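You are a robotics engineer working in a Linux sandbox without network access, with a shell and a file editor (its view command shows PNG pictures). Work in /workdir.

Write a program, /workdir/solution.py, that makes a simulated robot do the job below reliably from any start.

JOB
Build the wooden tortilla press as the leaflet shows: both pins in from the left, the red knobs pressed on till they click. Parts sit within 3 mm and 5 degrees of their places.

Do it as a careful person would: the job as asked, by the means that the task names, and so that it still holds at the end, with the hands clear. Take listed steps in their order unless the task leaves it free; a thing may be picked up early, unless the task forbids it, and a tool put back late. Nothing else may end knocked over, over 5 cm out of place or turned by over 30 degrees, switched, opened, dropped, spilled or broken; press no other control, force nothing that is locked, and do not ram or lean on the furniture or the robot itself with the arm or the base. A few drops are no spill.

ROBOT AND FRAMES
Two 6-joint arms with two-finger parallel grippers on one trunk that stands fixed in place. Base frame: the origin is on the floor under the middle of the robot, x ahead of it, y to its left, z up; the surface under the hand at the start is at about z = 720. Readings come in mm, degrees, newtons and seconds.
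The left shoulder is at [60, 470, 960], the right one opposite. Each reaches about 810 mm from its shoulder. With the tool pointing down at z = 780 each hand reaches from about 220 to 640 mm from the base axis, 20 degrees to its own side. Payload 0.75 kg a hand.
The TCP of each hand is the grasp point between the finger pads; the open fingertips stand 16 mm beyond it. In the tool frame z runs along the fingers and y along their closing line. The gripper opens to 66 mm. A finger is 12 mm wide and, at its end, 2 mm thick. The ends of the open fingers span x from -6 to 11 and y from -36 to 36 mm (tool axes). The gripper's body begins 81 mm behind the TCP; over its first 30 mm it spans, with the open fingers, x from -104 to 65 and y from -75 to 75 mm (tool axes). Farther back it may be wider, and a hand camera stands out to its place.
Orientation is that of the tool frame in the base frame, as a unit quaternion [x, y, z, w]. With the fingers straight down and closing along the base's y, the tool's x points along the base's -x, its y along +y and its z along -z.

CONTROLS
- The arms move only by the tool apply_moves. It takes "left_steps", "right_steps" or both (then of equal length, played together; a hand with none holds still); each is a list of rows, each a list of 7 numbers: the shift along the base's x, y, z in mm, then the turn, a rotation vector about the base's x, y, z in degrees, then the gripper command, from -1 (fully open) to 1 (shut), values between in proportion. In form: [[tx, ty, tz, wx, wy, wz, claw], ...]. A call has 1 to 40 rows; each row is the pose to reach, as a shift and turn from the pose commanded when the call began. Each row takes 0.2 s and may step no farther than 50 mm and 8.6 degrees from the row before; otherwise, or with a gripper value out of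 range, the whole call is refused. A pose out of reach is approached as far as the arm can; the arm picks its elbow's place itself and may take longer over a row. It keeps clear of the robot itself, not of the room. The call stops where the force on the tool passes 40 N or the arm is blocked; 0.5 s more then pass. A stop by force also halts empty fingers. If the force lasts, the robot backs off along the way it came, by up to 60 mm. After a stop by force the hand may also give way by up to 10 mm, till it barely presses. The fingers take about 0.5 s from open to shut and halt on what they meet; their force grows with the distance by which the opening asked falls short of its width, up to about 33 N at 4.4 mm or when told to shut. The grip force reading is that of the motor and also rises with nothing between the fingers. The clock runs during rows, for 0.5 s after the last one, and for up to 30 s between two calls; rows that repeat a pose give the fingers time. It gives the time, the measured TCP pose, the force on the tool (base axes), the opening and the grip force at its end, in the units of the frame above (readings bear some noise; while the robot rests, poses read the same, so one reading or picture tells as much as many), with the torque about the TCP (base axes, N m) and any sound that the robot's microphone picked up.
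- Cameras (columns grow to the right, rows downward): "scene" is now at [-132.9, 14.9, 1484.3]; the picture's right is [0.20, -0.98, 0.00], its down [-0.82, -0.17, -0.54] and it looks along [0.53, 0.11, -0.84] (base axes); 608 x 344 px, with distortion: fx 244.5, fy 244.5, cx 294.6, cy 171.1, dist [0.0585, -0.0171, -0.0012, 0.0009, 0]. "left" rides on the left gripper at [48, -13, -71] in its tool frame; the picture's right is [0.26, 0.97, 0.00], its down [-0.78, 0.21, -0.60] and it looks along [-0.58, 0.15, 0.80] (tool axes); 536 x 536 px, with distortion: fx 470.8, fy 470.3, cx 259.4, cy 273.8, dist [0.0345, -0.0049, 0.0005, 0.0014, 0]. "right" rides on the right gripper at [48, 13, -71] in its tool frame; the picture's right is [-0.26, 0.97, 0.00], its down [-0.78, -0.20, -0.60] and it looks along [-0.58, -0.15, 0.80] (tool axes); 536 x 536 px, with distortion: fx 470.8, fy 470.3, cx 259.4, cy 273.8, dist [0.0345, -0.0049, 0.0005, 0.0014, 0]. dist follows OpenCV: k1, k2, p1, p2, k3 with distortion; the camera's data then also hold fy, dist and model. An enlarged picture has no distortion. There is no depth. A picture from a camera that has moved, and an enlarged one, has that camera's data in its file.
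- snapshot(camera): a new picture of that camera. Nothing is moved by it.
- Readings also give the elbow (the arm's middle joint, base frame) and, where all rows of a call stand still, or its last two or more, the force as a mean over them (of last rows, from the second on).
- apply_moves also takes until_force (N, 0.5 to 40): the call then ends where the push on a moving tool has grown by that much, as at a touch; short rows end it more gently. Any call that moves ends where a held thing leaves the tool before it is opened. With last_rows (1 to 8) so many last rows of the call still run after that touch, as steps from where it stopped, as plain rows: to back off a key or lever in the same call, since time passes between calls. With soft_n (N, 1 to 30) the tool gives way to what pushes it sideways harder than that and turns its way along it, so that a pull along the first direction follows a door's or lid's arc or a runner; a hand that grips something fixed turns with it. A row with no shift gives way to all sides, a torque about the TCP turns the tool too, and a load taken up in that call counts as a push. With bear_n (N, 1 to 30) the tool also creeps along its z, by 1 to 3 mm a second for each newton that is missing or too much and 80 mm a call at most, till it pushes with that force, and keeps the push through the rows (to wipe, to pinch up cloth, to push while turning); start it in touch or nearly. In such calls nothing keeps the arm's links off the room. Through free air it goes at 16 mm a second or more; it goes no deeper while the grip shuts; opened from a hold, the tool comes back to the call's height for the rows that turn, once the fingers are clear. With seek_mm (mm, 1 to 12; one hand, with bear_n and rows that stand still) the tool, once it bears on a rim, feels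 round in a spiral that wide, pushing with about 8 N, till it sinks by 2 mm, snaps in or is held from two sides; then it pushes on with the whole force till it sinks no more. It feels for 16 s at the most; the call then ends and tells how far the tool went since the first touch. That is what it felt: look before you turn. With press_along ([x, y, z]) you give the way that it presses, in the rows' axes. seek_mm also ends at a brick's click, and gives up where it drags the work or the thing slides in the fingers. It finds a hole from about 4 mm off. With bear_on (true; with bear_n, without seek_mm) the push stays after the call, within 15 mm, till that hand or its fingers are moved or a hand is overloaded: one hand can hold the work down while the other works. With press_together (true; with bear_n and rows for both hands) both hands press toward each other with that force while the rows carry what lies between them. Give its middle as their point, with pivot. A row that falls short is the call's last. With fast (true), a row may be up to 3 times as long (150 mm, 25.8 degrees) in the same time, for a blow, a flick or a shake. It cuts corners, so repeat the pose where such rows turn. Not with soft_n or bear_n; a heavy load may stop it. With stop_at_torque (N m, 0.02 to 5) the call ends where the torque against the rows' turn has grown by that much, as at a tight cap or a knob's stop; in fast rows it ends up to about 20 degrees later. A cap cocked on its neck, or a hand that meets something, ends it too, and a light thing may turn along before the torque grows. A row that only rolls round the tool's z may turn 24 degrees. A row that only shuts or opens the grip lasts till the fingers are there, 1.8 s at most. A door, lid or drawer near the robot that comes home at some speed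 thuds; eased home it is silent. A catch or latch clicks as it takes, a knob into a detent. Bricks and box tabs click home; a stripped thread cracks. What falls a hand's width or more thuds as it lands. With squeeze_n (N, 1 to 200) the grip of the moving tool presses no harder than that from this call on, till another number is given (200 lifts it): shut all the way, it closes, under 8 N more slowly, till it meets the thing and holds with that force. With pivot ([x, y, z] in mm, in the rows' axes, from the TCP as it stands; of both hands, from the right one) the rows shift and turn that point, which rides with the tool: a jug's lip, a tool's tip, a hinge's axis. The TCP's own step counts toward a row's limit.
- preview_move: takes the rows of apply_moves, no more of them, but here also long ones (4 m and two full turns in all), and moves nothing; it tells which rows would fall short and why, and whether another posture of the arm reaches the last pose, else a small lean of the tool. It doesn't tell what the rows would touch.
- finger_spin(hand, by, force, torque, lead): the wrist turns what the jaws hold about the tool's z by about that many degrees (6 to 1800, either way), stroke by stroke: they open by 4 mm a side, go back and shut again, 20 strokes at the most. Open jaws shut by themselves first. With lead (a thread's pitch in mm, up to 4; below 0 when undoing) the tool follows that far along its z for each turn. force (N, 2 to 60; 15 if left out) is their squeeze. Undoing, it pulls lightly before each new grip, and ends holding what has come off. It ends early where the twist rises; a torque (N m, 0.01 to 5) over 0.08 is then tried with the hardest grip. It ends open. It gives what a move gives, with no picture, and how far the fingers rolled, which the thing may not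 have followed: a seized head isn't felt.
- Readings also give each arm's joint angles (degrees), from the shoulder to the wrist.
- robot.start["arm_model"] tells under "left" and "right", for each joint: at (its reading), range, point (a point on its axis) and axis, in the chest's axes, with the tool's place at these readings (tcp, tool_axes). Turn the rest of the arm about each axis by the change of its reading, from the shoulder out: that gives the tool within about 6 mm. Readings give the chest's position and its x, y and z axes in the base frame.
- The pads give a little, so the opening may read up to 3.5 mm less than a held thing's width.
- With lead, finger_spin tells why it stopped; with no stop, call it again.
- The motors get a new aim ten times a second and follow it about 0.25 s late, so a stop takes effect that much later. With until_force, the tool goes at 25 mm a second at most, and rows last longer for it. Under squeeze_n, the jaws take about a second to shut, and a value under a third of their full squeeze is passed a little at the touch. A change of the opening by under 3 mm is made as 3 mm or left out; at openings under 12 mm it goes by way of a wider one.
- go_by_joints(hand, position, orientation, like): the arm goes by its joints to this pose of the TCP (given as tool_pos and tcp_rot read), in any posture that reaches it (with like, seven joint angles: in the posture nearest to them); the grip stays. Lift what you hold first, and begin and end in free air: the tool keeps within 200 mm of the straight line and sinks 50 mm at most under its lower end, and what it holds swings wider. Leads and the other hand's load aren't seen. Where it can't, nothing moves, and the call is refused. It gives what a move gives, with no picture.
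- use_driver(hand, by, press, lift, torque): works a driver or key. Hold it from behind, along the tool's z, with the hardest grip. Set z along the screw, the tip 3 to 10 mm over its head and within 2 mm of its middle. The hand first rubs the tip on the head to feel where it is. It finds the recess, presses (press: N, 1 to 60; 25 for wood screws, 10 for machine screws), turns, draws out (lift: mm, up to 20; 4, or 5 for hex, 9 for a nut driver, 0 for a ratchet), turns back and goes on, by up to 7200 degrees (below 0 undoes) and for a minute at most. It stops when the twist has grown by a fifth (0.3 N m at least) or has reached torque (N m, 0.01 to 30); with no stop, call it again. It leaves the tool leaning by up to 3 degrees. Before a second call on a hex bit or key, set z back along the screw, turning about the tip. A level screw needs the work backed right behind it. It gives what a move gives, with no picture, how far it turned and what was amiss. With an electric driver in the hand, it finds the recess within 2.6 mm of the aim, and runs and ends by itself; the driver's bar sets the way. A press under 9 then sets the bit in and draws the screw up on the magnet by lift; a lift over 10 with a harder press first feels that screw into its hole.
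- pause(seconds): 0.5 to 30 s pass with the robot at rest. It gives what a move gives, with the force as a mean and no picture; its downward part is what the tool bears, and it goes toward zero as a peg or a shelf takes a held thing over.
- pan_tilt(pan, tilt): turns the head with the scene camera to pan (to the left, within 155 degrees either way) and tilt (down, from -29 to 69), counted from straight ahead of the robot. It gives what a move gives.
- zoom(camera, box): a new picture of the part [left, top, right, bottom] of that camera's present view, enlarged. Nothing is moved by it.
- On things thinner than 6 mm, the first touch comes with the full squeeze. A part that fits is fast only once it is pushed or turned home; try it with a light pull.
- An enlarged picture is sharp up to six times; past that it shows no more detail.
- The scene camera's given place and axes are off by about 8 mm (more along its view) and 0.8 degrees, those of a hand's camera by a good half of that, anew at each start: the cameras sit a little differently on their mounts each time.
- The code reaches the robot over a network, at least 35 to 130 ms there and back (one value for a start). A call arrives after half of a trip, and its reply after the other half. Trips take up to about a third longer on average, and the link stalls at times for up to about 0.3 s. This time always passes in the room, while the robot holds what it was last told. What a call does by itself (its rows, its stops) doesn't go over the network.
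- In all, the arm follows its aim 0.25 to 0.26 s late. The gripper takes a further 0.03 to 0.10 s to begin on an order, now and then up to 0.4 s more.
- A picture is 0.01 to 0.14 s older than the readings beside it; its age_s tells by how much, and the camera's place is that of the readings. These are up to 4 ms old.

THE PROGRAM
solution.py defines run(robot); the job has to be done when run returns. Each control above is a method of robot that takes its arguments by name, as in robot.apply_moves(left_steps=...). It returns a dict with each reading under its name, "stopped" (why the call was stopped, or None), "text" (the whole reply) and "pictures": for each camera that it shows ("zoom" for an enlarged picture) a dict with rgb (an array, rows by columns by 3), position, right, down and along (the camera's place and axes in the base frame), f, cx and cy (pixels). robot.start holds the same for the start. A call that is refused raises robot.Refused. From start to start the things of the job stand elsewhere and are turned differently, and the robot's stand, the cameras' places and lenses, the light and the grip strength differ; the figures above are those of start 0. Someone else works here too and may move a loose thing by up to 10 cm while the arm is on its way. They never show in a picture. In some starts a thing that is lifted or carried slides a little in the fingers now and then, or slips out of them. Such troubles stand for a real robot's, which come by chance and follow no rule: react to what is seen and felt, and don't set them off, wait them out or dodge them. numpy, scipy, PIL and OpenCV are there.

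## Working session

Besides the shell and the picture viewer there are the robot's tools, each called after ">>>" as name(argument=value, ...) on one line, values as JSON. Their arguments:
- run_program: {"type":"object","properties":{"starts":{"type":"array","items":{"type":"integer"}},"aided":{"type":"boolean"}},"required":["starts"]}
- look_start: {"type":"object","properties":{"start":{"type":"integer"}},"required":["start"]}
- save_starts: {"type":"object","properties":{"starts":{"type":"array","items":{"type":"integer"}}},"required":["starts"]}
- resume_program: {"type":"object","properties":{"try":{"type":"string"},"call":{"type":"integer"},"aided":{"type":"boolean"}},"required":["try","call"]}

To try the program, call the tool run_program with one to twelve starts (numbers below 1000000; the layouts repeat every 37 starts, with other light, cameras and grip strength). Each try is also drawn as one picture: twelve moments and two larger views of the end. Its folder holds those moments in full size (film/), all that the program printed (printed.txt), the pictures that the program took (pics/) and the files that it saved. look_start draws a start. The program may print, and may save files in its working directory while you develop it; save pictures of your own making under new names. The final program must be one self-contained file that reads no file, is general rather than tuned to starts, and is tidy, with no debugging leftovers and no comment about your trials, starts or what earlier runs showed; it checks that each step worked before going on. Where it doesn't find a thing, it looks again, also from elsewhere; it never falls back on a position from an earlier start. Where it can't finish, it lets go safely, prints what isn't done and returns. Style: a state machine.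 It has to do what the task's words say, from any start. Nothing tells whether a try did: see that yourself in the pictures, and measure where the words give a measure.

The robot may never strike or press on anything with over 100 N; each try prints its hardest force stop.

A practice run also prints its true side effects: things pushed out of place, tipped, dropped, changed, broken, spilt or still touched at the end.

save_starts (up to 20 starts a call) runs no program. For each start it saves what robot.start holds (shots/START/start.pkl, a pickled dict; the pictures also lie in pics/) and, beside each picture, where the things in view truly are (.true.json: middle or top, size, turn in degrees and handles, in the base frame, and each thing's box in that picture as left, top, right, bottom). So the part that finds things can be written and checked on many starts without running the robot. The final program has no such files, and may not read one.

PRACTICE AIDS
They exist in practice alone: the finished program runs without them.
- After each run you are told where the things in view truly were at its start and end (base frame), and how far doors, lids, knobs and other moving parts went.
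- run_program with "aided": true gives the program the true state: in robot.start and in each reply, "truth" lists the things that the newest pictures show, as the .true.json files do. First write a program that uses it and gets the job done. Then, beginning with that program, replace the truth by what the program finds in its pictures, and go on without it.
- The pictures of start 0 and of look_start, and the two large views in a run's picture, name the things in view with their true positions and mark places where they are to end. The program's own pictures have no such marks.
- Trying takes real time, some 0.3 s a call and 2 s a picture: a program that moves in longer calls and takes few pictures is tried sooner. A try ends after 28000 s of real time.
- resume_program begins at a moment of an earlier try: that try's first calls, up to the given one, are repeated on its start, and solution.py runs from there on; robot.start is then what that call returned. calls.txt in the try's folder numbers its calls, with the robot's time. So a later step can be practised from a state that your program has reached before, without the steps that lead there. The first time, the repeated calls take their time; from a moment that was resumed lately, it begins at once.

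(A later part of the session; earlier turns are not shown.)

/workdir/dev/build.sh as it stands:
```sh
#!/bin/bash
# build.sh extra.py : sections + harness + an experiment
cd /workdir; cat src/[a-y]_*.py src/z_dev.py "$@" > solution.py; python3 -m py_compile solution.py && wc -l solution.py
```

>>> run_program(starts=[57,62,74,75,77,82,84,85,87,88,91,92])

```text
start 57: the program ran to its end; ended at 1621 s after 976 calls; force stops 0; side effects: none; picture: runs/037_start57/film.png
truly, at the start (base frame, mm): hinge block middle [677.0, 376.0, 758.0], turned -69.0 degrees; hinge block middle [619.0, 305.0, 758.0], turned -90.0 degrees; lever post middle [551.0, 305.0, 776.0], turned -90.0 degrees; lever post middle [485.0, 305.0, 776.0], turned -90.0 degrees; press lid middle [586.0, -320.0, 753.0], turned -90.0 degrees; pressure bar middle [585.0, 390.0, 736.0], turned -90.0 degrees; press lever middle [586.0, -185.0, 741.0], turned -90.0 degrees; steel pin middle [625.0, 194.0, 745.0], turned -2.0 degrees; steel pin middle [545.0, 194.0, 745.0], turned -2.0 degrees; red knob middle [625.0, -125.0, 743.0], turned -94.0 degrees; red knob middle [545.0, -125.0, 743.0], turned -93.0 degrees; press base middle [585.0, 10.0, 743.0], turned -90.0 degrees; tortilla press board middle [585.0, 10.0, 733.0], turned -90.0 degrees
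truly, at the end (base frame, mm): hinge block middle [686.0, -22.0, 772.0], turned -90.0 degrees; hinge block middle [686.0, 41.0, 772.0], turned -91.0 degrees; lever post middle [486.0, 37.0, 790.0], turned -89.0 degrees; lever post middle [486.0, -19.0, 790.0], turned -89.0 degrees; press lid middle [601.0, 9.0, 781.0], turned -90.0 degrees; pressure bar middle [576.0, 9.0, 802.0], turned -91.0 degrees; press lever middle [588.0, 10.0, 821.0], turned -90.0 degrees; steel pin middle [487.0, 12.0, 820.0], turned 180.0 degrees; steel pin middle [685.0, 12.0, 784.0], turned 180.0 degrees; red knob middle [487.0, -44.0, 820.0], turned 0.0 degrees; red knob middle [685.0, -44.0, 784.0], turned 180.0 degrees; yellow t-shirt middle [585.0, -532.0, 758.0], its own corners (two of the hem, then the upper outer ends) [[587.0, -605.0, 721.0], [577.0, -544.0, 721.0], [671.0, -477.0, 721.0], [505.0, -586.0, 721.0]], the middle of its top edge [587.0, -452.0, 732.0], 18% lying open
The tortilla press is built.

start 62: the program ran to its end; ended at 1619 s after 932 calls; force stops 0; side effects: none; picture: runs/037_start62/film.png
truly, at the start (base frame, mm): hinge block middle [634.0, 428.0, 758.0], turned 138.0 degrees; hinge block middle [619.0, 305.0, 758.0], turned -90.0 degrees; lever post middle [551.0, 305.0, 776.0], turned -90.0 degrees; lever post middle [486.0, 238.0, 776.0], turned 178.0 degrees; press lid middle [586.0, -320.0, 753.0], turned -90.0 degrees; pressure bar middle [499.0, 422.0, 736.0], turned 173.0 degrees; press lever middle [586.0, -185.0, 741.0], turned -90.0 degrees; steel pin middle [625.0, 194.0, 745.0], turned -2.0 degrees; steel pin middle [545.0, 194.0, 745.0], turned -2.0 degrees; red knob middle [625.0, -125.0, 743.0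], turned -94.0 degrees; red knob middle [545.0, -125.0, 743.0], turned -93.0 degrees; press base middle [585.0, 10.0, 743.0], turned -90.0 degrees; tortilla press board middle [585.0, 10.0, 733.0], turned -90.0 degrees
truly, at the end (base frame, mm): hinge block middle [688.0, -22.0, 772.0], turned 90.0 degrees; hinge block middle [688.0, 41.0, 772.0], turned -90.0 degrees; lever post middle [488.0, 37.0, 790.0], turned -90.0 degrees; lever post middle [488.0, -18.0, 790.0], turned 90.0 degrees; press lid middle [602.0, 10.0, 781.0], turned -90.0 degrees; pressure bar middle [577.0, 10.0, 802.0], turned 90.0 degrees; press lever middle [589.0, 9.0, 821.0], turned -90.0 degrees; steel pin middle [488.0, 12.0, 820.0], turned -179.0 degrees; steel pin middle [687.0, 12.0, 784.0], turned 0.0 degrees; red knob middle [489.0, -43.0, 820.0], turned -179.0 degrees; red knob middle [687.0, -44.0, 784.0], turned 0.0 degrees; yellow t-shirt middle [585.0, -532.0, 758.0], its own corners (two of the hem, then the upper outer ends) [[587.0, -605.0, 721.0], [577.0, -544.0, 721.0], [671.0, -477.0, 721.0], [505.0, -586.0, 721.0]], the middle of its top edge [587.0, -452.0, 732.0], 18% lying open
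mate (lever pin): the pin has shifted in the fingers
The tortilla press is built.

start 74: the program ran to its end; ended at 1753 s after 1083 calls; force stops 0; side effects: none; picture: runs/037_start74/film.png
truly, at the start (base frame, mm): hinge block middle [714.0, 270.0, 758.0], turned 37.0 degrees; hinge block middle [619.0, 305.0, 758.0], turned -90.0 degrees; lever post middle [503.0, 222.0, 776.0], turned -96.0 degrees; lever post middle [485.0, 305.0, 776.0], turned -90.0 degrees; press lid middle [585.0, -320.0, 753.0], turned -90.0 degrees; pressure bar middle [646.0, 423.0, 736.0], turned -21.0 degrees; press lever middle [586.0, -185.0, 741.0], turned -90.0 degrees; steel pin middle [625.0, 194.0, 745.0], turned -2.0 degrees; steel pin middle [545.0, 194.0, 745.0], turned -2.0 degrees; red knob middle [625.0, -126.0, 743.0], turned -94.0 degrees; red knob middle [545.0, -126.0, 743.0], turned -93.0 degrees
truly, at the end (base frame, mm): hinge block middle [688.0, 41.0, 772.0], turned 90.0 degrees; hinge block middle [689.0, -22.0, 772.0], turned -89.0 degrees; lever post middle [489.0, -18.0, 790.0], turned -92.0 degrees; lever post middle [488.0, 37.0, 790.0], turned -90.0 degrees; press lid middle [604.0, 9.0, 781.0], turned -90.0 degrees; pressure bar middle [578.0, 10.0, 802.0], turned -90.0 degrees; press lever middle [590.0, 9.0, 821.0], turned -90.0 degrees; steel pin middle [489.0, 13.0, 820.0], turned 180.0 degrees; steel pin middle [688.0, 13.0, 784.0], turned 0.0 degrees; red knob middle [488.0, -43.0, 820.0], turned 180.0 degrees; red knob middle [688.0, -43.0, 784.0], turned 0.0 degrees; yellow t-shirt middle [585.0, -532.0, 758.0], its own corners (two of the hem, then the upper outer ends) [[587.0, -605.0, 721.0], [577.0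, -544.0, 721.0], [671.0, -477.0, 721.0], [505.0, -586.0, 721.0]], the middle of its top edge [587.0, -452.0, 732.0], 18% lying open
mate (left hinge block): the block does not go in
The tortilla press is built.

start 75: the program ran to its end; ended at 1786 s after 1106 calls; force stops 0; side effects: none; picture: runs/037_start75/film.png
truly, at the start (base frame, mm): hinge block middle [732.0, 252.0, 749.0], turned -5.0 degrees; hinge block middle [619.0, 305.0, 758.0], turned -90.0 degrees; lever post middle [551.0, 305.0, 776.0], turned -90.0 degrees; lever post middle [492.0, 264.0, 776.0], turned 70.0 degrees; press lid middle [585.0, -320.0, 753.0], turned -90.0 degrees; pressure bar middle [614.0, 436.0, 736.0], turned -105.0 degrees; press lever middle [586.0, -185.0, 741.0], turned -90.0 degrees; steel pin middle [625.0, 194.0, 745.0], turned -2.0 degrees; steel pin middle [545.0, 194.0, 745.0], turned -2.0 degrees; red knob middle [625.0, -126.0, 743.0], turned -94.0 degrees; red knob middle [545.0, -126.0, 743.0], turned -93.0 degrees; press base middle [585.0, 10.0, 743.0], turned -90.0 degrees; tortilla press board middle [585.0, 10.0, 733.0], turned -90.0 degrees
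truly, at the end (base frame, mm): hinge block middle [688.0, 42.0, 772.0], turned -90.0 degrees; hinge block middle [688.0, -21.0, 772.0], turned -90.0 degrees; lever post middle [488.0, -17.0, 790.0], turned -90.0 degrees; lever post middle [489.0, 38.0, 790.0], turned 90.0 degrees; press lid middle [603.0, 11.0, 781.0], turned -90.0 degrees; pressure bar middle [578.0, 11.0, 802.0], turned -90.0 degrees; press lever middle [590.0, 10.0, 821.0], turned -90.0 degrees; steel pin middle [489.0, 13.0, 820.0], turned 179.0 degrees; steel pin middle [687.0, 14.0, 784.0], turned 0.0 degrees; red knob middle [488.0, -42.0, 820.0], turned 179.0 degrees; red knob middle [687.0, -42.0, 784.0], turned 0.0 degrees; yellow t-shirt middle [585.0, -532.0, 758.0], its own corners (two of the hem, then the upper outer ends) [[587.0, -605.0, 721.0], [577.0, -544.0, 721.0], [671.0, -477.0, 721.0], [505.0, -586.0, 721.0]], the middle of its top edge [587.0, -452.0, 732.0], 18% lying open
The tortilla press is built.

start 77: the program ran to its end; ended at 1548 s after 965 calls; force stops 0; side effects: none; picture: runs/037_start77/film.png
truly, at the start (base frame, mm): hinge block middle [668.0, 347.0, 758.0], turned -157.0 degrees; hinge block middle [569.0, 305.0, 758.0], turned -90.0 degrees; lever post middle [501.0, 305.0, 776.0], turned -90.0 degrees; lever post middle [435.0, 305.0, 776.0], turned -90.0 degrees; press lid middle [536.0, -320.0, 753.0], turned -90.0 degrees; pressure bar middle [532.0, 444.0, 735.0], turned -42.0 degrees; press lever middle [536.0, -185.0, 741.0], turned -90.0 degrees; steel pin middle [575.0, 194.0, 745.0], turned -2.0 degrees; steel pin middle [495.0, 194.0, 745.0], turned -2.0 degrees; red knob middle [575.0, -125.0, 743.0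], turned -91.0 degrees; red knob middle [495.0, -125.0, 743.0], turned -90.0 degrees; press base middle [535.0, 10.0, 743.0], turned -90.0 degrees; tortilla press board middle [535.0, 10.0, 733.0], turned -90.0 degrees; tortilla press leaflet middle [810.0, 68.0, 853.0], turned -93.0 degrees
truly, at the end (base frame, mm): hinge block middle [638.0, -22.0, 772.0], turned 90.0 degrees; hinge block middle [638.0, 41.0, 772.0], turned -90.0 degrees; lever post middle [438.0, 37.0, 790.0], turned -90.0 degrees; lever post middle [438.0, -18.0, 790.0], turned -90.0 degrees; press lid middle [552.0, 9.0, 781.0], turned -90.0 degrees; pressure bar middle [527.0, 9.0, 802.0], turned -90.0 degrees; press lever middle [538.0, 9.0, 821.0], turned -90.0 degrees; steel pin middle [438.0, 12.0, 820.0], turned 180.0 degrees; steel pin middle [637.0, 12.0, 784.0], turned -180.0 degrees; red knob middle [438.0, -43.0, 820.0], turned 180.0 degrees; red knob middle [637.0, -43.0, 784.0], turned 0.0 degrees; yellow t-shirt middle [535.0, -532.0, 758.0], its own corners (two of the hem, then the upper outer ends) [[537.0, -605.0, 721.0], [527.0, -544.0, 721.0], [621.0, -477.0, 721.0], [455.0, -586.0, 721.0]], the middle of its top edge [537.0, -452.0, 732.0], 18% lying open
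The tortilla press is built.

start 82: the program ran to its end; ended at 1632 s after 919 calls; force stops 0; side effects: none; picture: runs/037_start82/film.png
truly, at the start (base frame, mm): hinge block middle [731.0, 300.0, 749.0], turned 24.0 degrees; hinge block middle [619.0, 305.0, 758.0], turned -90.0 degrees; lever post middle [551.0, 305.0, 776.0], turned -90.0 degrees; lever post middle [485.0, 223.0, 776.0], turned 137.0 degrees; press lid middle [585.0, -320.0, 753.0], turned -90.0 degrees; pressure bar middle [698.0, 377.0, 736.0], turned 57.0 degrees; press lever middle [586.0, -185.0, 741.0], turned -90.0 degrees; steel pin middle [625.0, 194.0, 745.0], turned 1.0 degrees; steel pin middle [545.0, 194.0, 745.0], turned 1.0 degrees; red knob middle [625.0, -126.0, 743.0], turned -91.0 degrees; red knob middle [545.0, -126.0, 743.0], turned -90.0 degrees; press base middle [585.0, 10.0, 743.0], turned -90.0 degrees; tortilla press board middle [585.0, 10.0, 733.0], turned -90.0 degrees
truly, at the end (base frame, mm): hinge block middle [687.0, 42.0, 772.0], turned -90.0 degrees; hinge block middle [687.0, -21.0, 772.0], turned -90.0 degrees; lever post middle [487.0, 38.0, 790.0], turned -90.0 degrees; lever post middle [487.0, -17.0, 790.0], turned 90.0 degrees; press lid middle [601.0, 11.0, 781.0], turned -90.0 degrees; pressure bar middle [576.0, 11.0, 802.0], turned 90.0 degrees; press lever middle [589.0, 10.0, 821.0], turned -90.0 degrees; steel pin middle [487.0, 14.0, 820.0], turned -180.0 degrees; steel pin middle [686.0, 13.0, 784.0], turned 0.0 degrees; red knob middle [488.0, -42.0, 820.0], turned -180.0 degrees; red knob middle [686.0, -42.0, 784.0], turned 180.0 degrees; yellow t-shirt middle [585.0, -532.0, 758.0], its own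 corners (two of the hem, then the upper outer ends) [[587.0, -605.0, 721.0], [577.0, -544.0, 721.0], [671.0, -477.0, 721.0], [505.0, -586.0, 721.0]], the middle of its top edge [587.0, -452.0, 732.0], 18% lying open
The tortilla press is built.

start 84: the program ran to its end; ended at 941 s after 572 calls; force stops 0; side effects: prensa bar is still touched; prensa lever is still touched; picture: runs/037_start84/film.png
truly, at the start (base frame, mm): hinge block middle [713.0, 319.0, 758.0], turned 78.0 degrees; hinge block middle [619.0, 255.0, 758.0], turned -90.0 degrees; lever post middle [551.0, 255.0, 776.0], turned -90.0 degrees; lever post middle [485.0, 255.0, 776.0], turned -90.0 degrees; press lid middle [586.0, -370.0, 753.0], turned -90.0 degrees; pressure bar middle [647.0, 382.0, 736.0], turned 14.0 degrees; press lever middle [586.0, -235.0, 741.0], turned -90.0 degrees; steel pin middle [625.0, 144.0, 745.0], turned -2.0 degrees; steel pin middle [545.0, 144.0, 745.0], turned -2.0 degrees; red knob middle [625.0, -175.0, 743.0], turned -94.0 degrees; red knob middle [545.0, -175.0, 743.0], turned -93.0 degrees; press base middle [585.0, -40.0, 743.0], turned -90.0 degrees; tortilla press board middle [585.0, -40.0, 733.0], turned -90.0 degrees
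truly, at the end (base frame, mm): hinge block middle [468.0, -23.0, 781.0], turned 86.0 degrees; hinge block middle [463.0, -86.0, 781.0], turned -94.0 degrees; lever post middle [264.0, -69.0, 783.0], turned -95.0 degrees; lever post middle [267.0, -14.0, 783.0], turned -93.0 degrees; press lid middle [380.0, -48.0, 783.0], turned -95.0 degrees; pressure bar middle [492.0, 15.0, 827.0], turned 92.0 degrees; press lever middle [527.0, 32.0, 811.0], turned -54.0 degrees; steel pin middle [624.0, 143.0, 745.0], turned 0.0 degrees; steel pin middle [464.0, -52.0, 793.0], turned -3.0 degrees; red knob middle [625.0, -176.0, 743.0], turned -90.0 degrees; red knob middle [460.0, -107.0, 793.0], turned 169.0 degrees; press base middle [369.0, -48.0, 744.0], turned -94.0 degrees; tortilla press board middle [585.0, -41.0, 733.0], turned -90.0 degrees; yellow t-shirt middle [585.0, -582.0, 758.0], its own corners (two of the hem, then the upper outer ends) [[587.0, -655.0, 721.0], [577.0, -594.0, 721.0], [671.0, -527.0, 721.0], [505.0, -636.0, 721.0]], the middle of its top edge [587.0, -502.0, 732.0], 18% lying open; tortilla press leaflet middle [851.0, -44.0, 853.0], turned -88.0 degrees
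mate (lever): the lever has slipped from the fingers
pick (lever): the bar is not where it was put
mate (pressure bar): the bar is not to be seen in the hand
mate (pressure bar): the bar is not to be seen in the hand
mate (pressure bar): the bar is not to be seen in the hand

start 85: the program ran to its end; ended at 936 s after 527 calls; force stops 0; side effects: prensa lever is still touched; prensa pin is still touched; picture: runs/037_start85/film.png
truly, at the start (base frame, mm): hinge block middle [718.0, 349.0, 758.0], turned -137.0 degrees; hinge block middle [619.0, 305.0, 758.0], turned -90.0 degrees; lever post middle [490.0, 223.0, 776.0], turned 5.0 degrees; lever post middle [485.0, 305.0, 776.0], turned -90.0 degrees; press lid middle [585.0, -320.0, 753.0], turned -90.0 degrees; pressure bar middle [540.0, 455.0, 734.0], turned 43.0 degrees; press lever middle [586.0, -185.0, 741.0], turned -90.0 degrees; steel pin middle [625.0, 194.0, 745.0], turned -1.0 degrees; steel pin middle [545.0, 194.0, 745.0], turned -1.0 degrees; red knob middle [625.0, -126.0, 743.0], turned -91.0 degrees; red knob middle [545.0, -126.0, 743.0], turned -90.0 degrees; press base middle [585.0, 10.0, 743.0], turned -90.0 degrees; tortilla press board middle [585.0, 10.0, 733.0], turned -90.0 degrees
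truly, at the end (base frame, mm): hinge block middle [475.0, 49.0, 782.0], turned -94.0 degrees; hinge block middle [472.0, -14.0, 782.0], turned -93.0 degrees; lever post middle [271.0, -4.0, 783.0], turned -94.0 degrees; lever post middle [274.0, 52.0, 783.0], turned -92.0 degrees; press lid middle [389.0, 26.0, 784.0], turned -95.0 degrees; pressure bar middle [362.0, 29.0, 802.0], turned 85.0 degrees; press lever middle [373.0, 11.0, 837.0], turned -80.0 degrees; steel pin middle [376.0, 467.0, 977.0], turned -180.0 degrees; steel pin middle [473.0, 21.0, 794.0], turned -1.0 degrees; press base middle [376.0, 21.0, 744.0], turned -92.0 degrees; tortilla press board middle [585.0, 10.0, 733.0], turned -90.0 degrees
mate (hinge pin): the pin is not to be seen in the hand
mate (lever): the base is not to be seen
mate (lever pin): the base is not to be seen
pick (lever): the base is not to be seen

start 87: the program ran to its end; ended at 1718 s after 1075 calls; force stops 0; side effects: none; picture: runs/037_start87/film.png
truly, at the start (base frame, mm): hinge block middle [698.0, 364.0, 758.0], turned 85.0 degrees; hinge block middle [619.0, 305.0, 758.0], turned -90.0 degrees; lever post middle [551.0, 305.0, 776.0], turned -90.0 degrees; lever post middle [486.0, 237.0, 776.0], turned -15.0 degrees; press lid middle [585.0, -320.0, 753.0], turned -90.0 degrees; pressure bar middle [575.0, 418.0, 736.0], turned -144.0 degrees; press lever middle [586.0, -185.0, 741.0], turned -90.0 degrees; steel pin middle [625.0, 194.0, 745.0], turned -2.0 degrees; steel pin middle [545.0, 194.0, 745.0], turned -2.0 degrees; red knob middle [625.0, -126.0, 743.0], turned -94.0 degrees; red knob middle [545.0, -126.0, 743.0], turned -93.0 degrees; press base middle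 [585.0, 10.0, 743.0], turned -90.0 degrees; tortilla press board middle [585.0, 10.0, 733.0], turned -90.0 degrees
truly, at the end (base frame, mm): hinge block middle [687.0, -22.0, 772.0], turned 91.0 degrees; hinge block middle [687.0, 41.0, 772.0], turned -90.0 degrees; lever post middle [487.0, 37.0, 790.0], turned -90.0 degrees; lever post middle [488.0, -19.0, 790.0], turned -90.0 degrees; press lid middle [602.0, 9.0, 781.0], turned -90.0 degrees; pressure bar middle [576.0, 9.0, 802.0], turned -89.0 degrees; press lever middle [588.0, 8.0, 821.0], turned -90.0 degrees; steel pin middle [487.0, 12.0, 820.0], turned 180.0 degrees; steel pin middle [686.0, 13.0, 784.0], turned 0.0 degrees; red knob middle [487.0, -43.0, 820.0], turned 180.0 degrees; red knob middle [687.0, -43.0, 784.0], turned -180.0 degrees; yellow t-shirt middle [585.0, -532.0, 758.0], its own corners (two of the hem, then the upper outer ends) [[587.0, -605.0, 721.0], [577.0, -544.0, 721.0], [671.0, -477.0, 721.0], [505.0, -586.0, 721.0]], the middle of its top edge [587.0, -452.0, 732.0], 18% lying open
mate (right lever post): the post does not go in
mate (right lever post): the post does not go in
mate (right lever post): the post does not go in
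The tortilla press is built.

start 88: the program ran to its end; ended at 1695 s after 1031 calls; force stops 0; side effects: none; picture: runs/037_start88/film.png
truly, at the start (base frame, mm): hinge block middle [704.0, 239.0, 758.0], turned 135.0 degrees; hinge block middle [619.0, 305.0, 758.0], turned -90.0 degrees; lever post middle [551.0, 305.0, 776.0], turned -90.0 degrees; lever post middle [505.0, 230.0, 776.0], turned 8.0 degrees; press lid middle [585.0, -320.0, 753.0], turned -90.0 degrees; pressure bar middle [656.0, 358.0, 736.0], turned 87.0 degrees; press lever middle [586.0, -185.0, 741.0], turned -90.0 degrees; steel pin middle [625.0, 194.0, 745.0], turned -2.0 degrees; steel pin middle [545.0, 194.0, 745.0], turned -2.0 degrees; red knob middle [625.0, -126.0, 743.0], turned -94.0 degrees; red knob middle [545.0, -126.0, 743.0], turned -93.0 degrees
truly, at the end (base frame, mm): hinge block middle [688.0, 41.0, 772.0], turned 90.0 degrees; hinge block middle [688.0, -22.0, 772.0], turned -90.0 degrees; lever post middle [488.0, 37.0, 790.0], turned -90.0 degrees; lever post middle [488.0, -18.0, 790.0], turned -90.0 degrees; press lid middle [602.0, 11.0, 781.0], turned -90.0 degrees; pressure bar middle [577.0, 11.0, 802.0], turned 90.0 degrees; press lever middle [590.0, 9.0, 821.0], turned -90.0 degrees; steel pin middle [489.0, 13.0, 820.0], turned -180.0 degrees; steel pin middle [687.0, 12.0, 784.0], turned 0.0 degrees; red knob middle [489.0, -43.0, 820.0], turned -180.0 degrees; red knob middle [687.0, -43.0, 784.0], turned 0.0 degrees; yellow t-shirt middle [585.0, -532.0, 758.0], its own corners (two of the hem, then the upper outer ends) [[587.0, -605.0, 721.0], [577.0, -544.0, 721.0], [671.0, -477.0, 721.0], [505.0,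 -586.0, 721.0]], the middle of its top edge [587.0, -452.0, 732.0], 18% lying open
mate (lid): the lid has shifted in the fingers
The tortilla press is built.

start 91: the program ran to its end; ended at 1755 s after 1009 calls; force stops 0; side effects: none; picture: runs/037_start91/film.png
truly, at the start (base frame, mm): hinge block middle [677.0, 370.0, 758.0], turned 67.0 degrees; hinge block middle [619.0, 305.0, 758.0], turned -90.0 degrees; lever post middle [500.0, 236.0, 776.0], turned 75.0 degrees; lever post middle [485.0, 305.0, 776.0], turned -90.0 degrees; press lid middle [586.0, -320.0, 753.0], turned -90.0 degrees; pressure bar middle [508.0, 428.0, 736.0], turned 106.0 degrees; press lever middle [586.0, -185.0, 741.0], turned -90.0 degrees; steel pin middle [625.0, 194.0, 745.0], turned -2.0 degrees; steel pin middle [545.0, 194.0, 745.0], turned -2.0 degrees; red knob middle [625.0, -125.0, 743.0], turned -94.0 degrees; red knob middle [545.0, -125.0, 743.0], turned -93.0 degrees; yellow t-shirt middle [585.0, -532.0, 758.0], its own corners (two of the hem, then the upper outer ends) [[587.0, -605.0, 721.0], [577.0, -544.0, 721.0], [671.0, -477.0, 721.0], [505.0, -586.0, 721.0]], the middle of its top edge [587.0, -452.0, 732.0], 18% lying open; press base middle [585.0, 10.0, 743.0], turned -90.0 degrees; tortilla press board middle [585.0, 10.0, 733.0], turned -90.0 degrees
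truly, at the end (base frame, mm): hinge block middle [688.0, 40.0, 772.0], turned 90.0 degrees; hinge block middle [688.0, -23.0, 772.0], turned -90.0 degrees; lever post middle [488.0, 36.0, 790.0], turned 90.0 degrees; lever post middle [488.0, -19.0, 790.0], turned -90.0 degrees; press lid middle [602.0, 9.0, 781.0], turned -90.0 degrees; pressure bar middle [577.0, 9.0, 802.0], turned 91.0 degrees; press lever middle [589.0, 9.0, 821.0], turned -89.0 degrees; steel pin middle [488.0, 11.0, 820.0], turned 180.0 degrees; steel pin middle [687.0, 12.0, 784.0], turned 0.0 degrees; red knob middle [488.0, -44.0, 820.0], turned 180.0 degrees; red knob middle [687.0, -44.0, 784.0], turned 0.0 degrees; yellow t-shirt middle [585.0, -532.0, 758.0], its own corners (two of the hem, then the upper outer ends) [[587.0, -605.0, 721.0], [577.0, -544.0, 721.0], [671.0, -477.0, 721.0], [505.0, -586.0, 721.0]], the middle of its top edge [587.0, -452.0, 732.0], 18% lying open
The tortilla press is built.

start 92: the program ran to its end; ended at 1532 s after 903 calls; force stops 0; side effects: none; picture: runs/037_start92/film.png
truly, at the start (base frame, mm): hinge block middle [583.0, 446.0, 731.0], turned 63.0 degrees; hinge block middle [569.0, 255.0, 758.0], turned -90.0 degrees; lever post middle [501.0, 255.0, 776.0], turned -90.0 degrees; lever post middle [435.0, 255.0, 776.0], turned -90.0 degrees; press lid middle [535.0, -370.0, 753.0], turned -90.0 degrees; pressure bar middle [479.0, 391.0, 736.0], turned 10.0 degrees; press lever middle [536.0, -235.0, 741.0], turned -90.0 degrees; steel pin middle [575.0, 144.0, 745.0], turned -2.0 degrees; steel pin middle [495.0, 144.0, 745.0], turned -2.0 degrees; red knob middle [575.0, -175.0, 743.0], turned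 -90.0 degrees; red knob middle [495.0, -175.0, 743.0], turned -90.0 degrees; press base middle [535.0, -40.0, 743.0], turned -90.0 degrees; tortilla press board middle [535.0, -40.0, 733.0], turned -90.0 degrees
truly, at the end (base frame, mm): hinge block middle [638.0, -8.0, 772.0], turned -90.0 degrees; hinge block middle [638.0, -71.0, 772.0], turned -90.0 degrees; lever post middle [438.0, -12.0, 790.0], turned -90.0 degrees; lever post middle [438.0, -67.0, 790.0], turned -90.0 degrees; press lid middle [552.0, -39.0, 781.0], turned -90.0 degrees; pressure bar middle [527.0, -39.0, 802.0], turned -89.0 degrees; press lever middle [539.0, -39.0, 821.0], turned -90.0 degrees; steel pin middle [438.0, -36.0, 820.0], turned -179.0 degrees; steel pin middle [637.0, -36.0, 784.0], turned 180.0 degrees; red knob middle [438.0, -92.0, 820.0], turned -179.0 degrees; red knob middle [637.0, -92.0, 784.0], turned 0.0 degrees; yellow t-shirt middle [535.0, -582.0, 758.0], its own corners (two of the hem, then the upper outer ends) [[537.0, -655.0, 721.0], [527.0, -594.0, 721.0], [621.0, -527.0, 721.0], [455.0, -636.0, 721.0]], the middle of its top edge [537.0, -502.0, 732.0], 18% lying open
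The tortilla press is built.
```

```bash
cd /workdir; cat dev/stash.sh; dev/stash.sh; du -sh /workdir; ls runs | tail -20; wc -l src/*
```

```text
#!/bin/bash
# moves the heavy look dumps and overlays out of /workdir
for d in /workdir/runs/*_start*; do n=$(basename $d); mkdir -p /tmp/heavy/$n/st
  ls $d/st/look* >/dev/null 2>&1 && mv $d/st/look* /tmp/heavy/$n/st/
  [ -d $d/ov ] && [ ! -L $d/ov ] && { rm -rf /tmp/heavy/$n/ov; mv $d/ov /tmp/heavy/$n/; }
  [ -d $d/pics ] && [ ! -L $d/pics ] && { rm -rf /tmp/heavy/$n/pics; mv $d/pics /tmp/heavy/$n/; }
done; du -sh /workdir
664M	/workdir
664M	/workdir
035_start23
035_start24
035_start25
035_start26
035_start27
035_start28
035_start29
036_start20
037_start57
037_start62
037_start74
037_start75
037_start77
037_start82
037_start84
037_start85
037_start87
037_start88
037_start91
037_start92
   150 src/a_geometry.py
   245 src/b_shapes.py
   364 src/c_vision.py
    87 src/d_search.py
   477 src/e_robot.py
   261 src/f_bench.py
   197 src/g_grasps.py
   920 src/h_job.py
    64 src/z_dev.py
  2765 total
```

```bash
cd /workdir; cat dev/show.sh; cat dev/res.sh; cat dev/fresh.sh; cat dev/x4.py; cat dev/cfg.py
```

```text
#!/bin/bash
# show.sh RUN[_startN] from to : condensed log
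r=$1; [[ $r == *_* ]] && d=$(printf %03d ${r%_*})_start${r#*_} || d=$(printf %03d $r)_*
awk -v a=${2:-0} -v b=${3:-99999} '$1>=a && $1<=b' /workdir/runs/$d/dev.txt | grep -v "${4:- look 0\| look 1\|   base \[}" | sed 's/  */ /g; s/\[ /[/g' | cut -c1-${5:-190}
#!/bin/bash
# res.sh RUN CALL_STATE [stop-expression] [fix-body]
cd /workdir; r=$1; [[ $r == *_* ]] && d=$(printf %03d ${r%_*})_start${r#*_} || d=$(printf %03d $r)_*; f=$(ls /workdir/runs/$d/st/state$2*.pkl | head -1); echo $f
cat > dev/cfg.py <<EOT
_CFG['stop'] = lambda s, name: (s.attempts.get((s.state, s.step), 0) > 3 and name not in ('next_step', 'return_base', 'true_up')) or (${3:-False})
_CFG['resume'] = '$f'
def _fix(job):
    ${4:-pass}
_CFG['fix'] = _fix
EOT
dev/build.sh dev/x4.py dev/cfg.py
#!/bin/bash
cd /workdir; echo "_CFG['stop'] = lambda s, name: s.attempts.get((s.state, s.step), 0) > 4 and name not in ('next_step','return_base','true_up')" > dev/cfg.py; dev/build.sh dev/x4.py dev/cfg.py

# ---- dev wrapper
_CFG = dict(stop=None, resume=None)
def _rel(job, body):
    T = inv(job.base.pose) @ body.pose
    return '%s %s' % (T[:3, 3], turn_of(T))
def _wrap(cls, name, after=None):
    f = getattr(cls, name)
    def g(s, *a, **k):
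        n0 = _DEV['n']
        try: r = f(s, *a, **k)
        except Trouble as e:
            _say('  !', name, e); raise
        if after: after(s, r, n0, *a, **k)
        return r
    setattr(cls, name, g)
def _sd(job, body, other, point): return np.sqrt(np.diag(job.belief.doubt(body, other, point)))
def _after_watch(s, r, n0, moved):
    arm = s.arm; part = arm.held; nose = carry(part.pose, MATINGS[part.kind].nose)
    _say('  watch', r, 'nose', carry(inv(s.seat(s.step)), nose) - MATINGS[part.kind].nose, 'ang %.1f' % s.misfit(s.step, part)[2], 'sd', _sd(s, part, s.base, nose), 'F', arm.force, 'gap', arm.gap)
_wrap(Job, 'watch', _after_watch)
_wrap(Job, 'look_at_base', lambda s, r, n0, *a: _say('  base', s.base.local[:3, 3], turn_of(s.base.local), 'ends', s.bench.base_ends.round(1).tolist()))
_wrap(Job, 'plan', lambda s, r, n0, parts: _say('  plan', r[0].kind, r[0].middle, r[1].arm.name, 'cost %.1f+%.1f' % (r[1].cost, r[1].grasp.cost), 'z', r[1].tool[:3, 2].round(2).tolist(), 'open', r[1].opening, 'tip', carry(r[1].grasp.pose, FINGERTIP)))
_wrap(Job, 'release', lambda s, r, n0, st, part, parent: _say('  released', _rel(s, part)))
_wrap(Rig, 'settle', lambda s, r, n0, arm, T, nose=FINGERTIP, *a, **k: _say('  settle', arm.name[0], _DEV['n'] - n0, 'calls miss', carry(T, nose) - carry(arm.pose, nose), 'ang %.1f' % apart(T, arm.pose)[1], 'F', arm.force))
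_wrap(Rig, 'press', lambda s, r, n0, goals, *a, **k: _say('  press', _DEV['n'] - n0, 'calls', *('%s miss %s F %s' % (arm.name[0], carry(T, nose) - carry(arm.pose, nose), arm.force) for arm, (T, nose, _) in goals.items())))
_wrap(Rig, 'grip', lambda s, r, n0, arm, opening: _say('  grip', arm.name[0], opening, '->', arm.gap))
_wrap(Rig, 'travel', lambda s, r, n0, arm, T: _say('  travel', arm.name[0], carry(arm.pose, FINGERTIP), 'miss %.1f %.1f' % apart(T, arm.pose), 'q', arm.q.round(0)))
class _Stop(BaseException): pass
_NAMES = dict(block='hinge block', post='lever post', lid='press lid', bar='pressure bar', lever='press lever', pin='steel pin', knob='red knob', base='press base')
def _truth(s, every):
    things = _DEV['truth']['things'] if isinstance(_DEV['truth'], dict) else _DEV['truth']
    out = []
    for part in [s.base, *list(s.placed.values())[0 if every else -2:]]:
        same = [np.array(t.get('centre', (0, 0, 0))) - part.middle for t in things if t['name'] == _NAMES[part.kind]]
        if same and min(map(length, same)) < 25: out.append('%s %s' % (part.kind, min(same, key=length)))
    _say('  truth-belief', *out)
def _state(name):
    f = getattr(Job, name)
    def g(s):
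        _say('=====', name, s.step.name, s.attempts.get((s.state, s.step)), 'cpu %.0f' % _time.process_time())
        if name in ('next_step', 'true_up', 'report'):
            for step, part in list(s.placed.items())[-1 if name == 'next_step' else 0:]:
                _say('  placed', step.name, _rel(s, part), 'misfit', np.array(s.misfit(step, part)))
        if name in ('next_step', 'return_base', 'report') and _DEV['truth']: _truth(s, name != 'next_step')
        _dump('state%04d_%s' % (_DEV['n'], name), s)
        if _CFG['stop'] and _CFG['stop'](s, name): raise _Stop
        try: return f(s)
        except Trouble as e:
            _say('  TROUBLE', e); raise
        except Exception:
            import traceback; _say('  TROUBLE crash', traceback.format_exc()); raise
    setattr(Job, name, g)
for _n in 'survey draw_base next_step pick set_aside mate push_home let_go return_base true_up report'.split(): _state(_n)
def run(robot):
    _register()
    if _CFG['resume']:
        job = _pickle.load(open(_CFG['resume'], 'rb')); job.rig.robot = robot
        new = {s.name: s for s in STEPS}; job.step = new[job.step.name]; job.attempts = collections.Counter()
        job.placed = {new[s.name]: p for s, p in job.placed.items()}; job.clicked = {new[s.name] for s in job.clicked}
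        _DEV['n'] = int(_os.path.basename(_CFG['resume'])[5:9])
        if _CFG.get('fix'): _CFG['fix'](job)
    else: job = Job(robot)
    _DEV['job'] = job
    try: job.run()
    except _Stop: _say('stopped by request')
    except Exception:
        import traceback; _say(traceback.format_exc()); raise
_CFG['stop'] = lambda s, name: s.attempts.get((s.state, s.step), 0) > 4 and name not in ('next_step','return_base','true_up')
```

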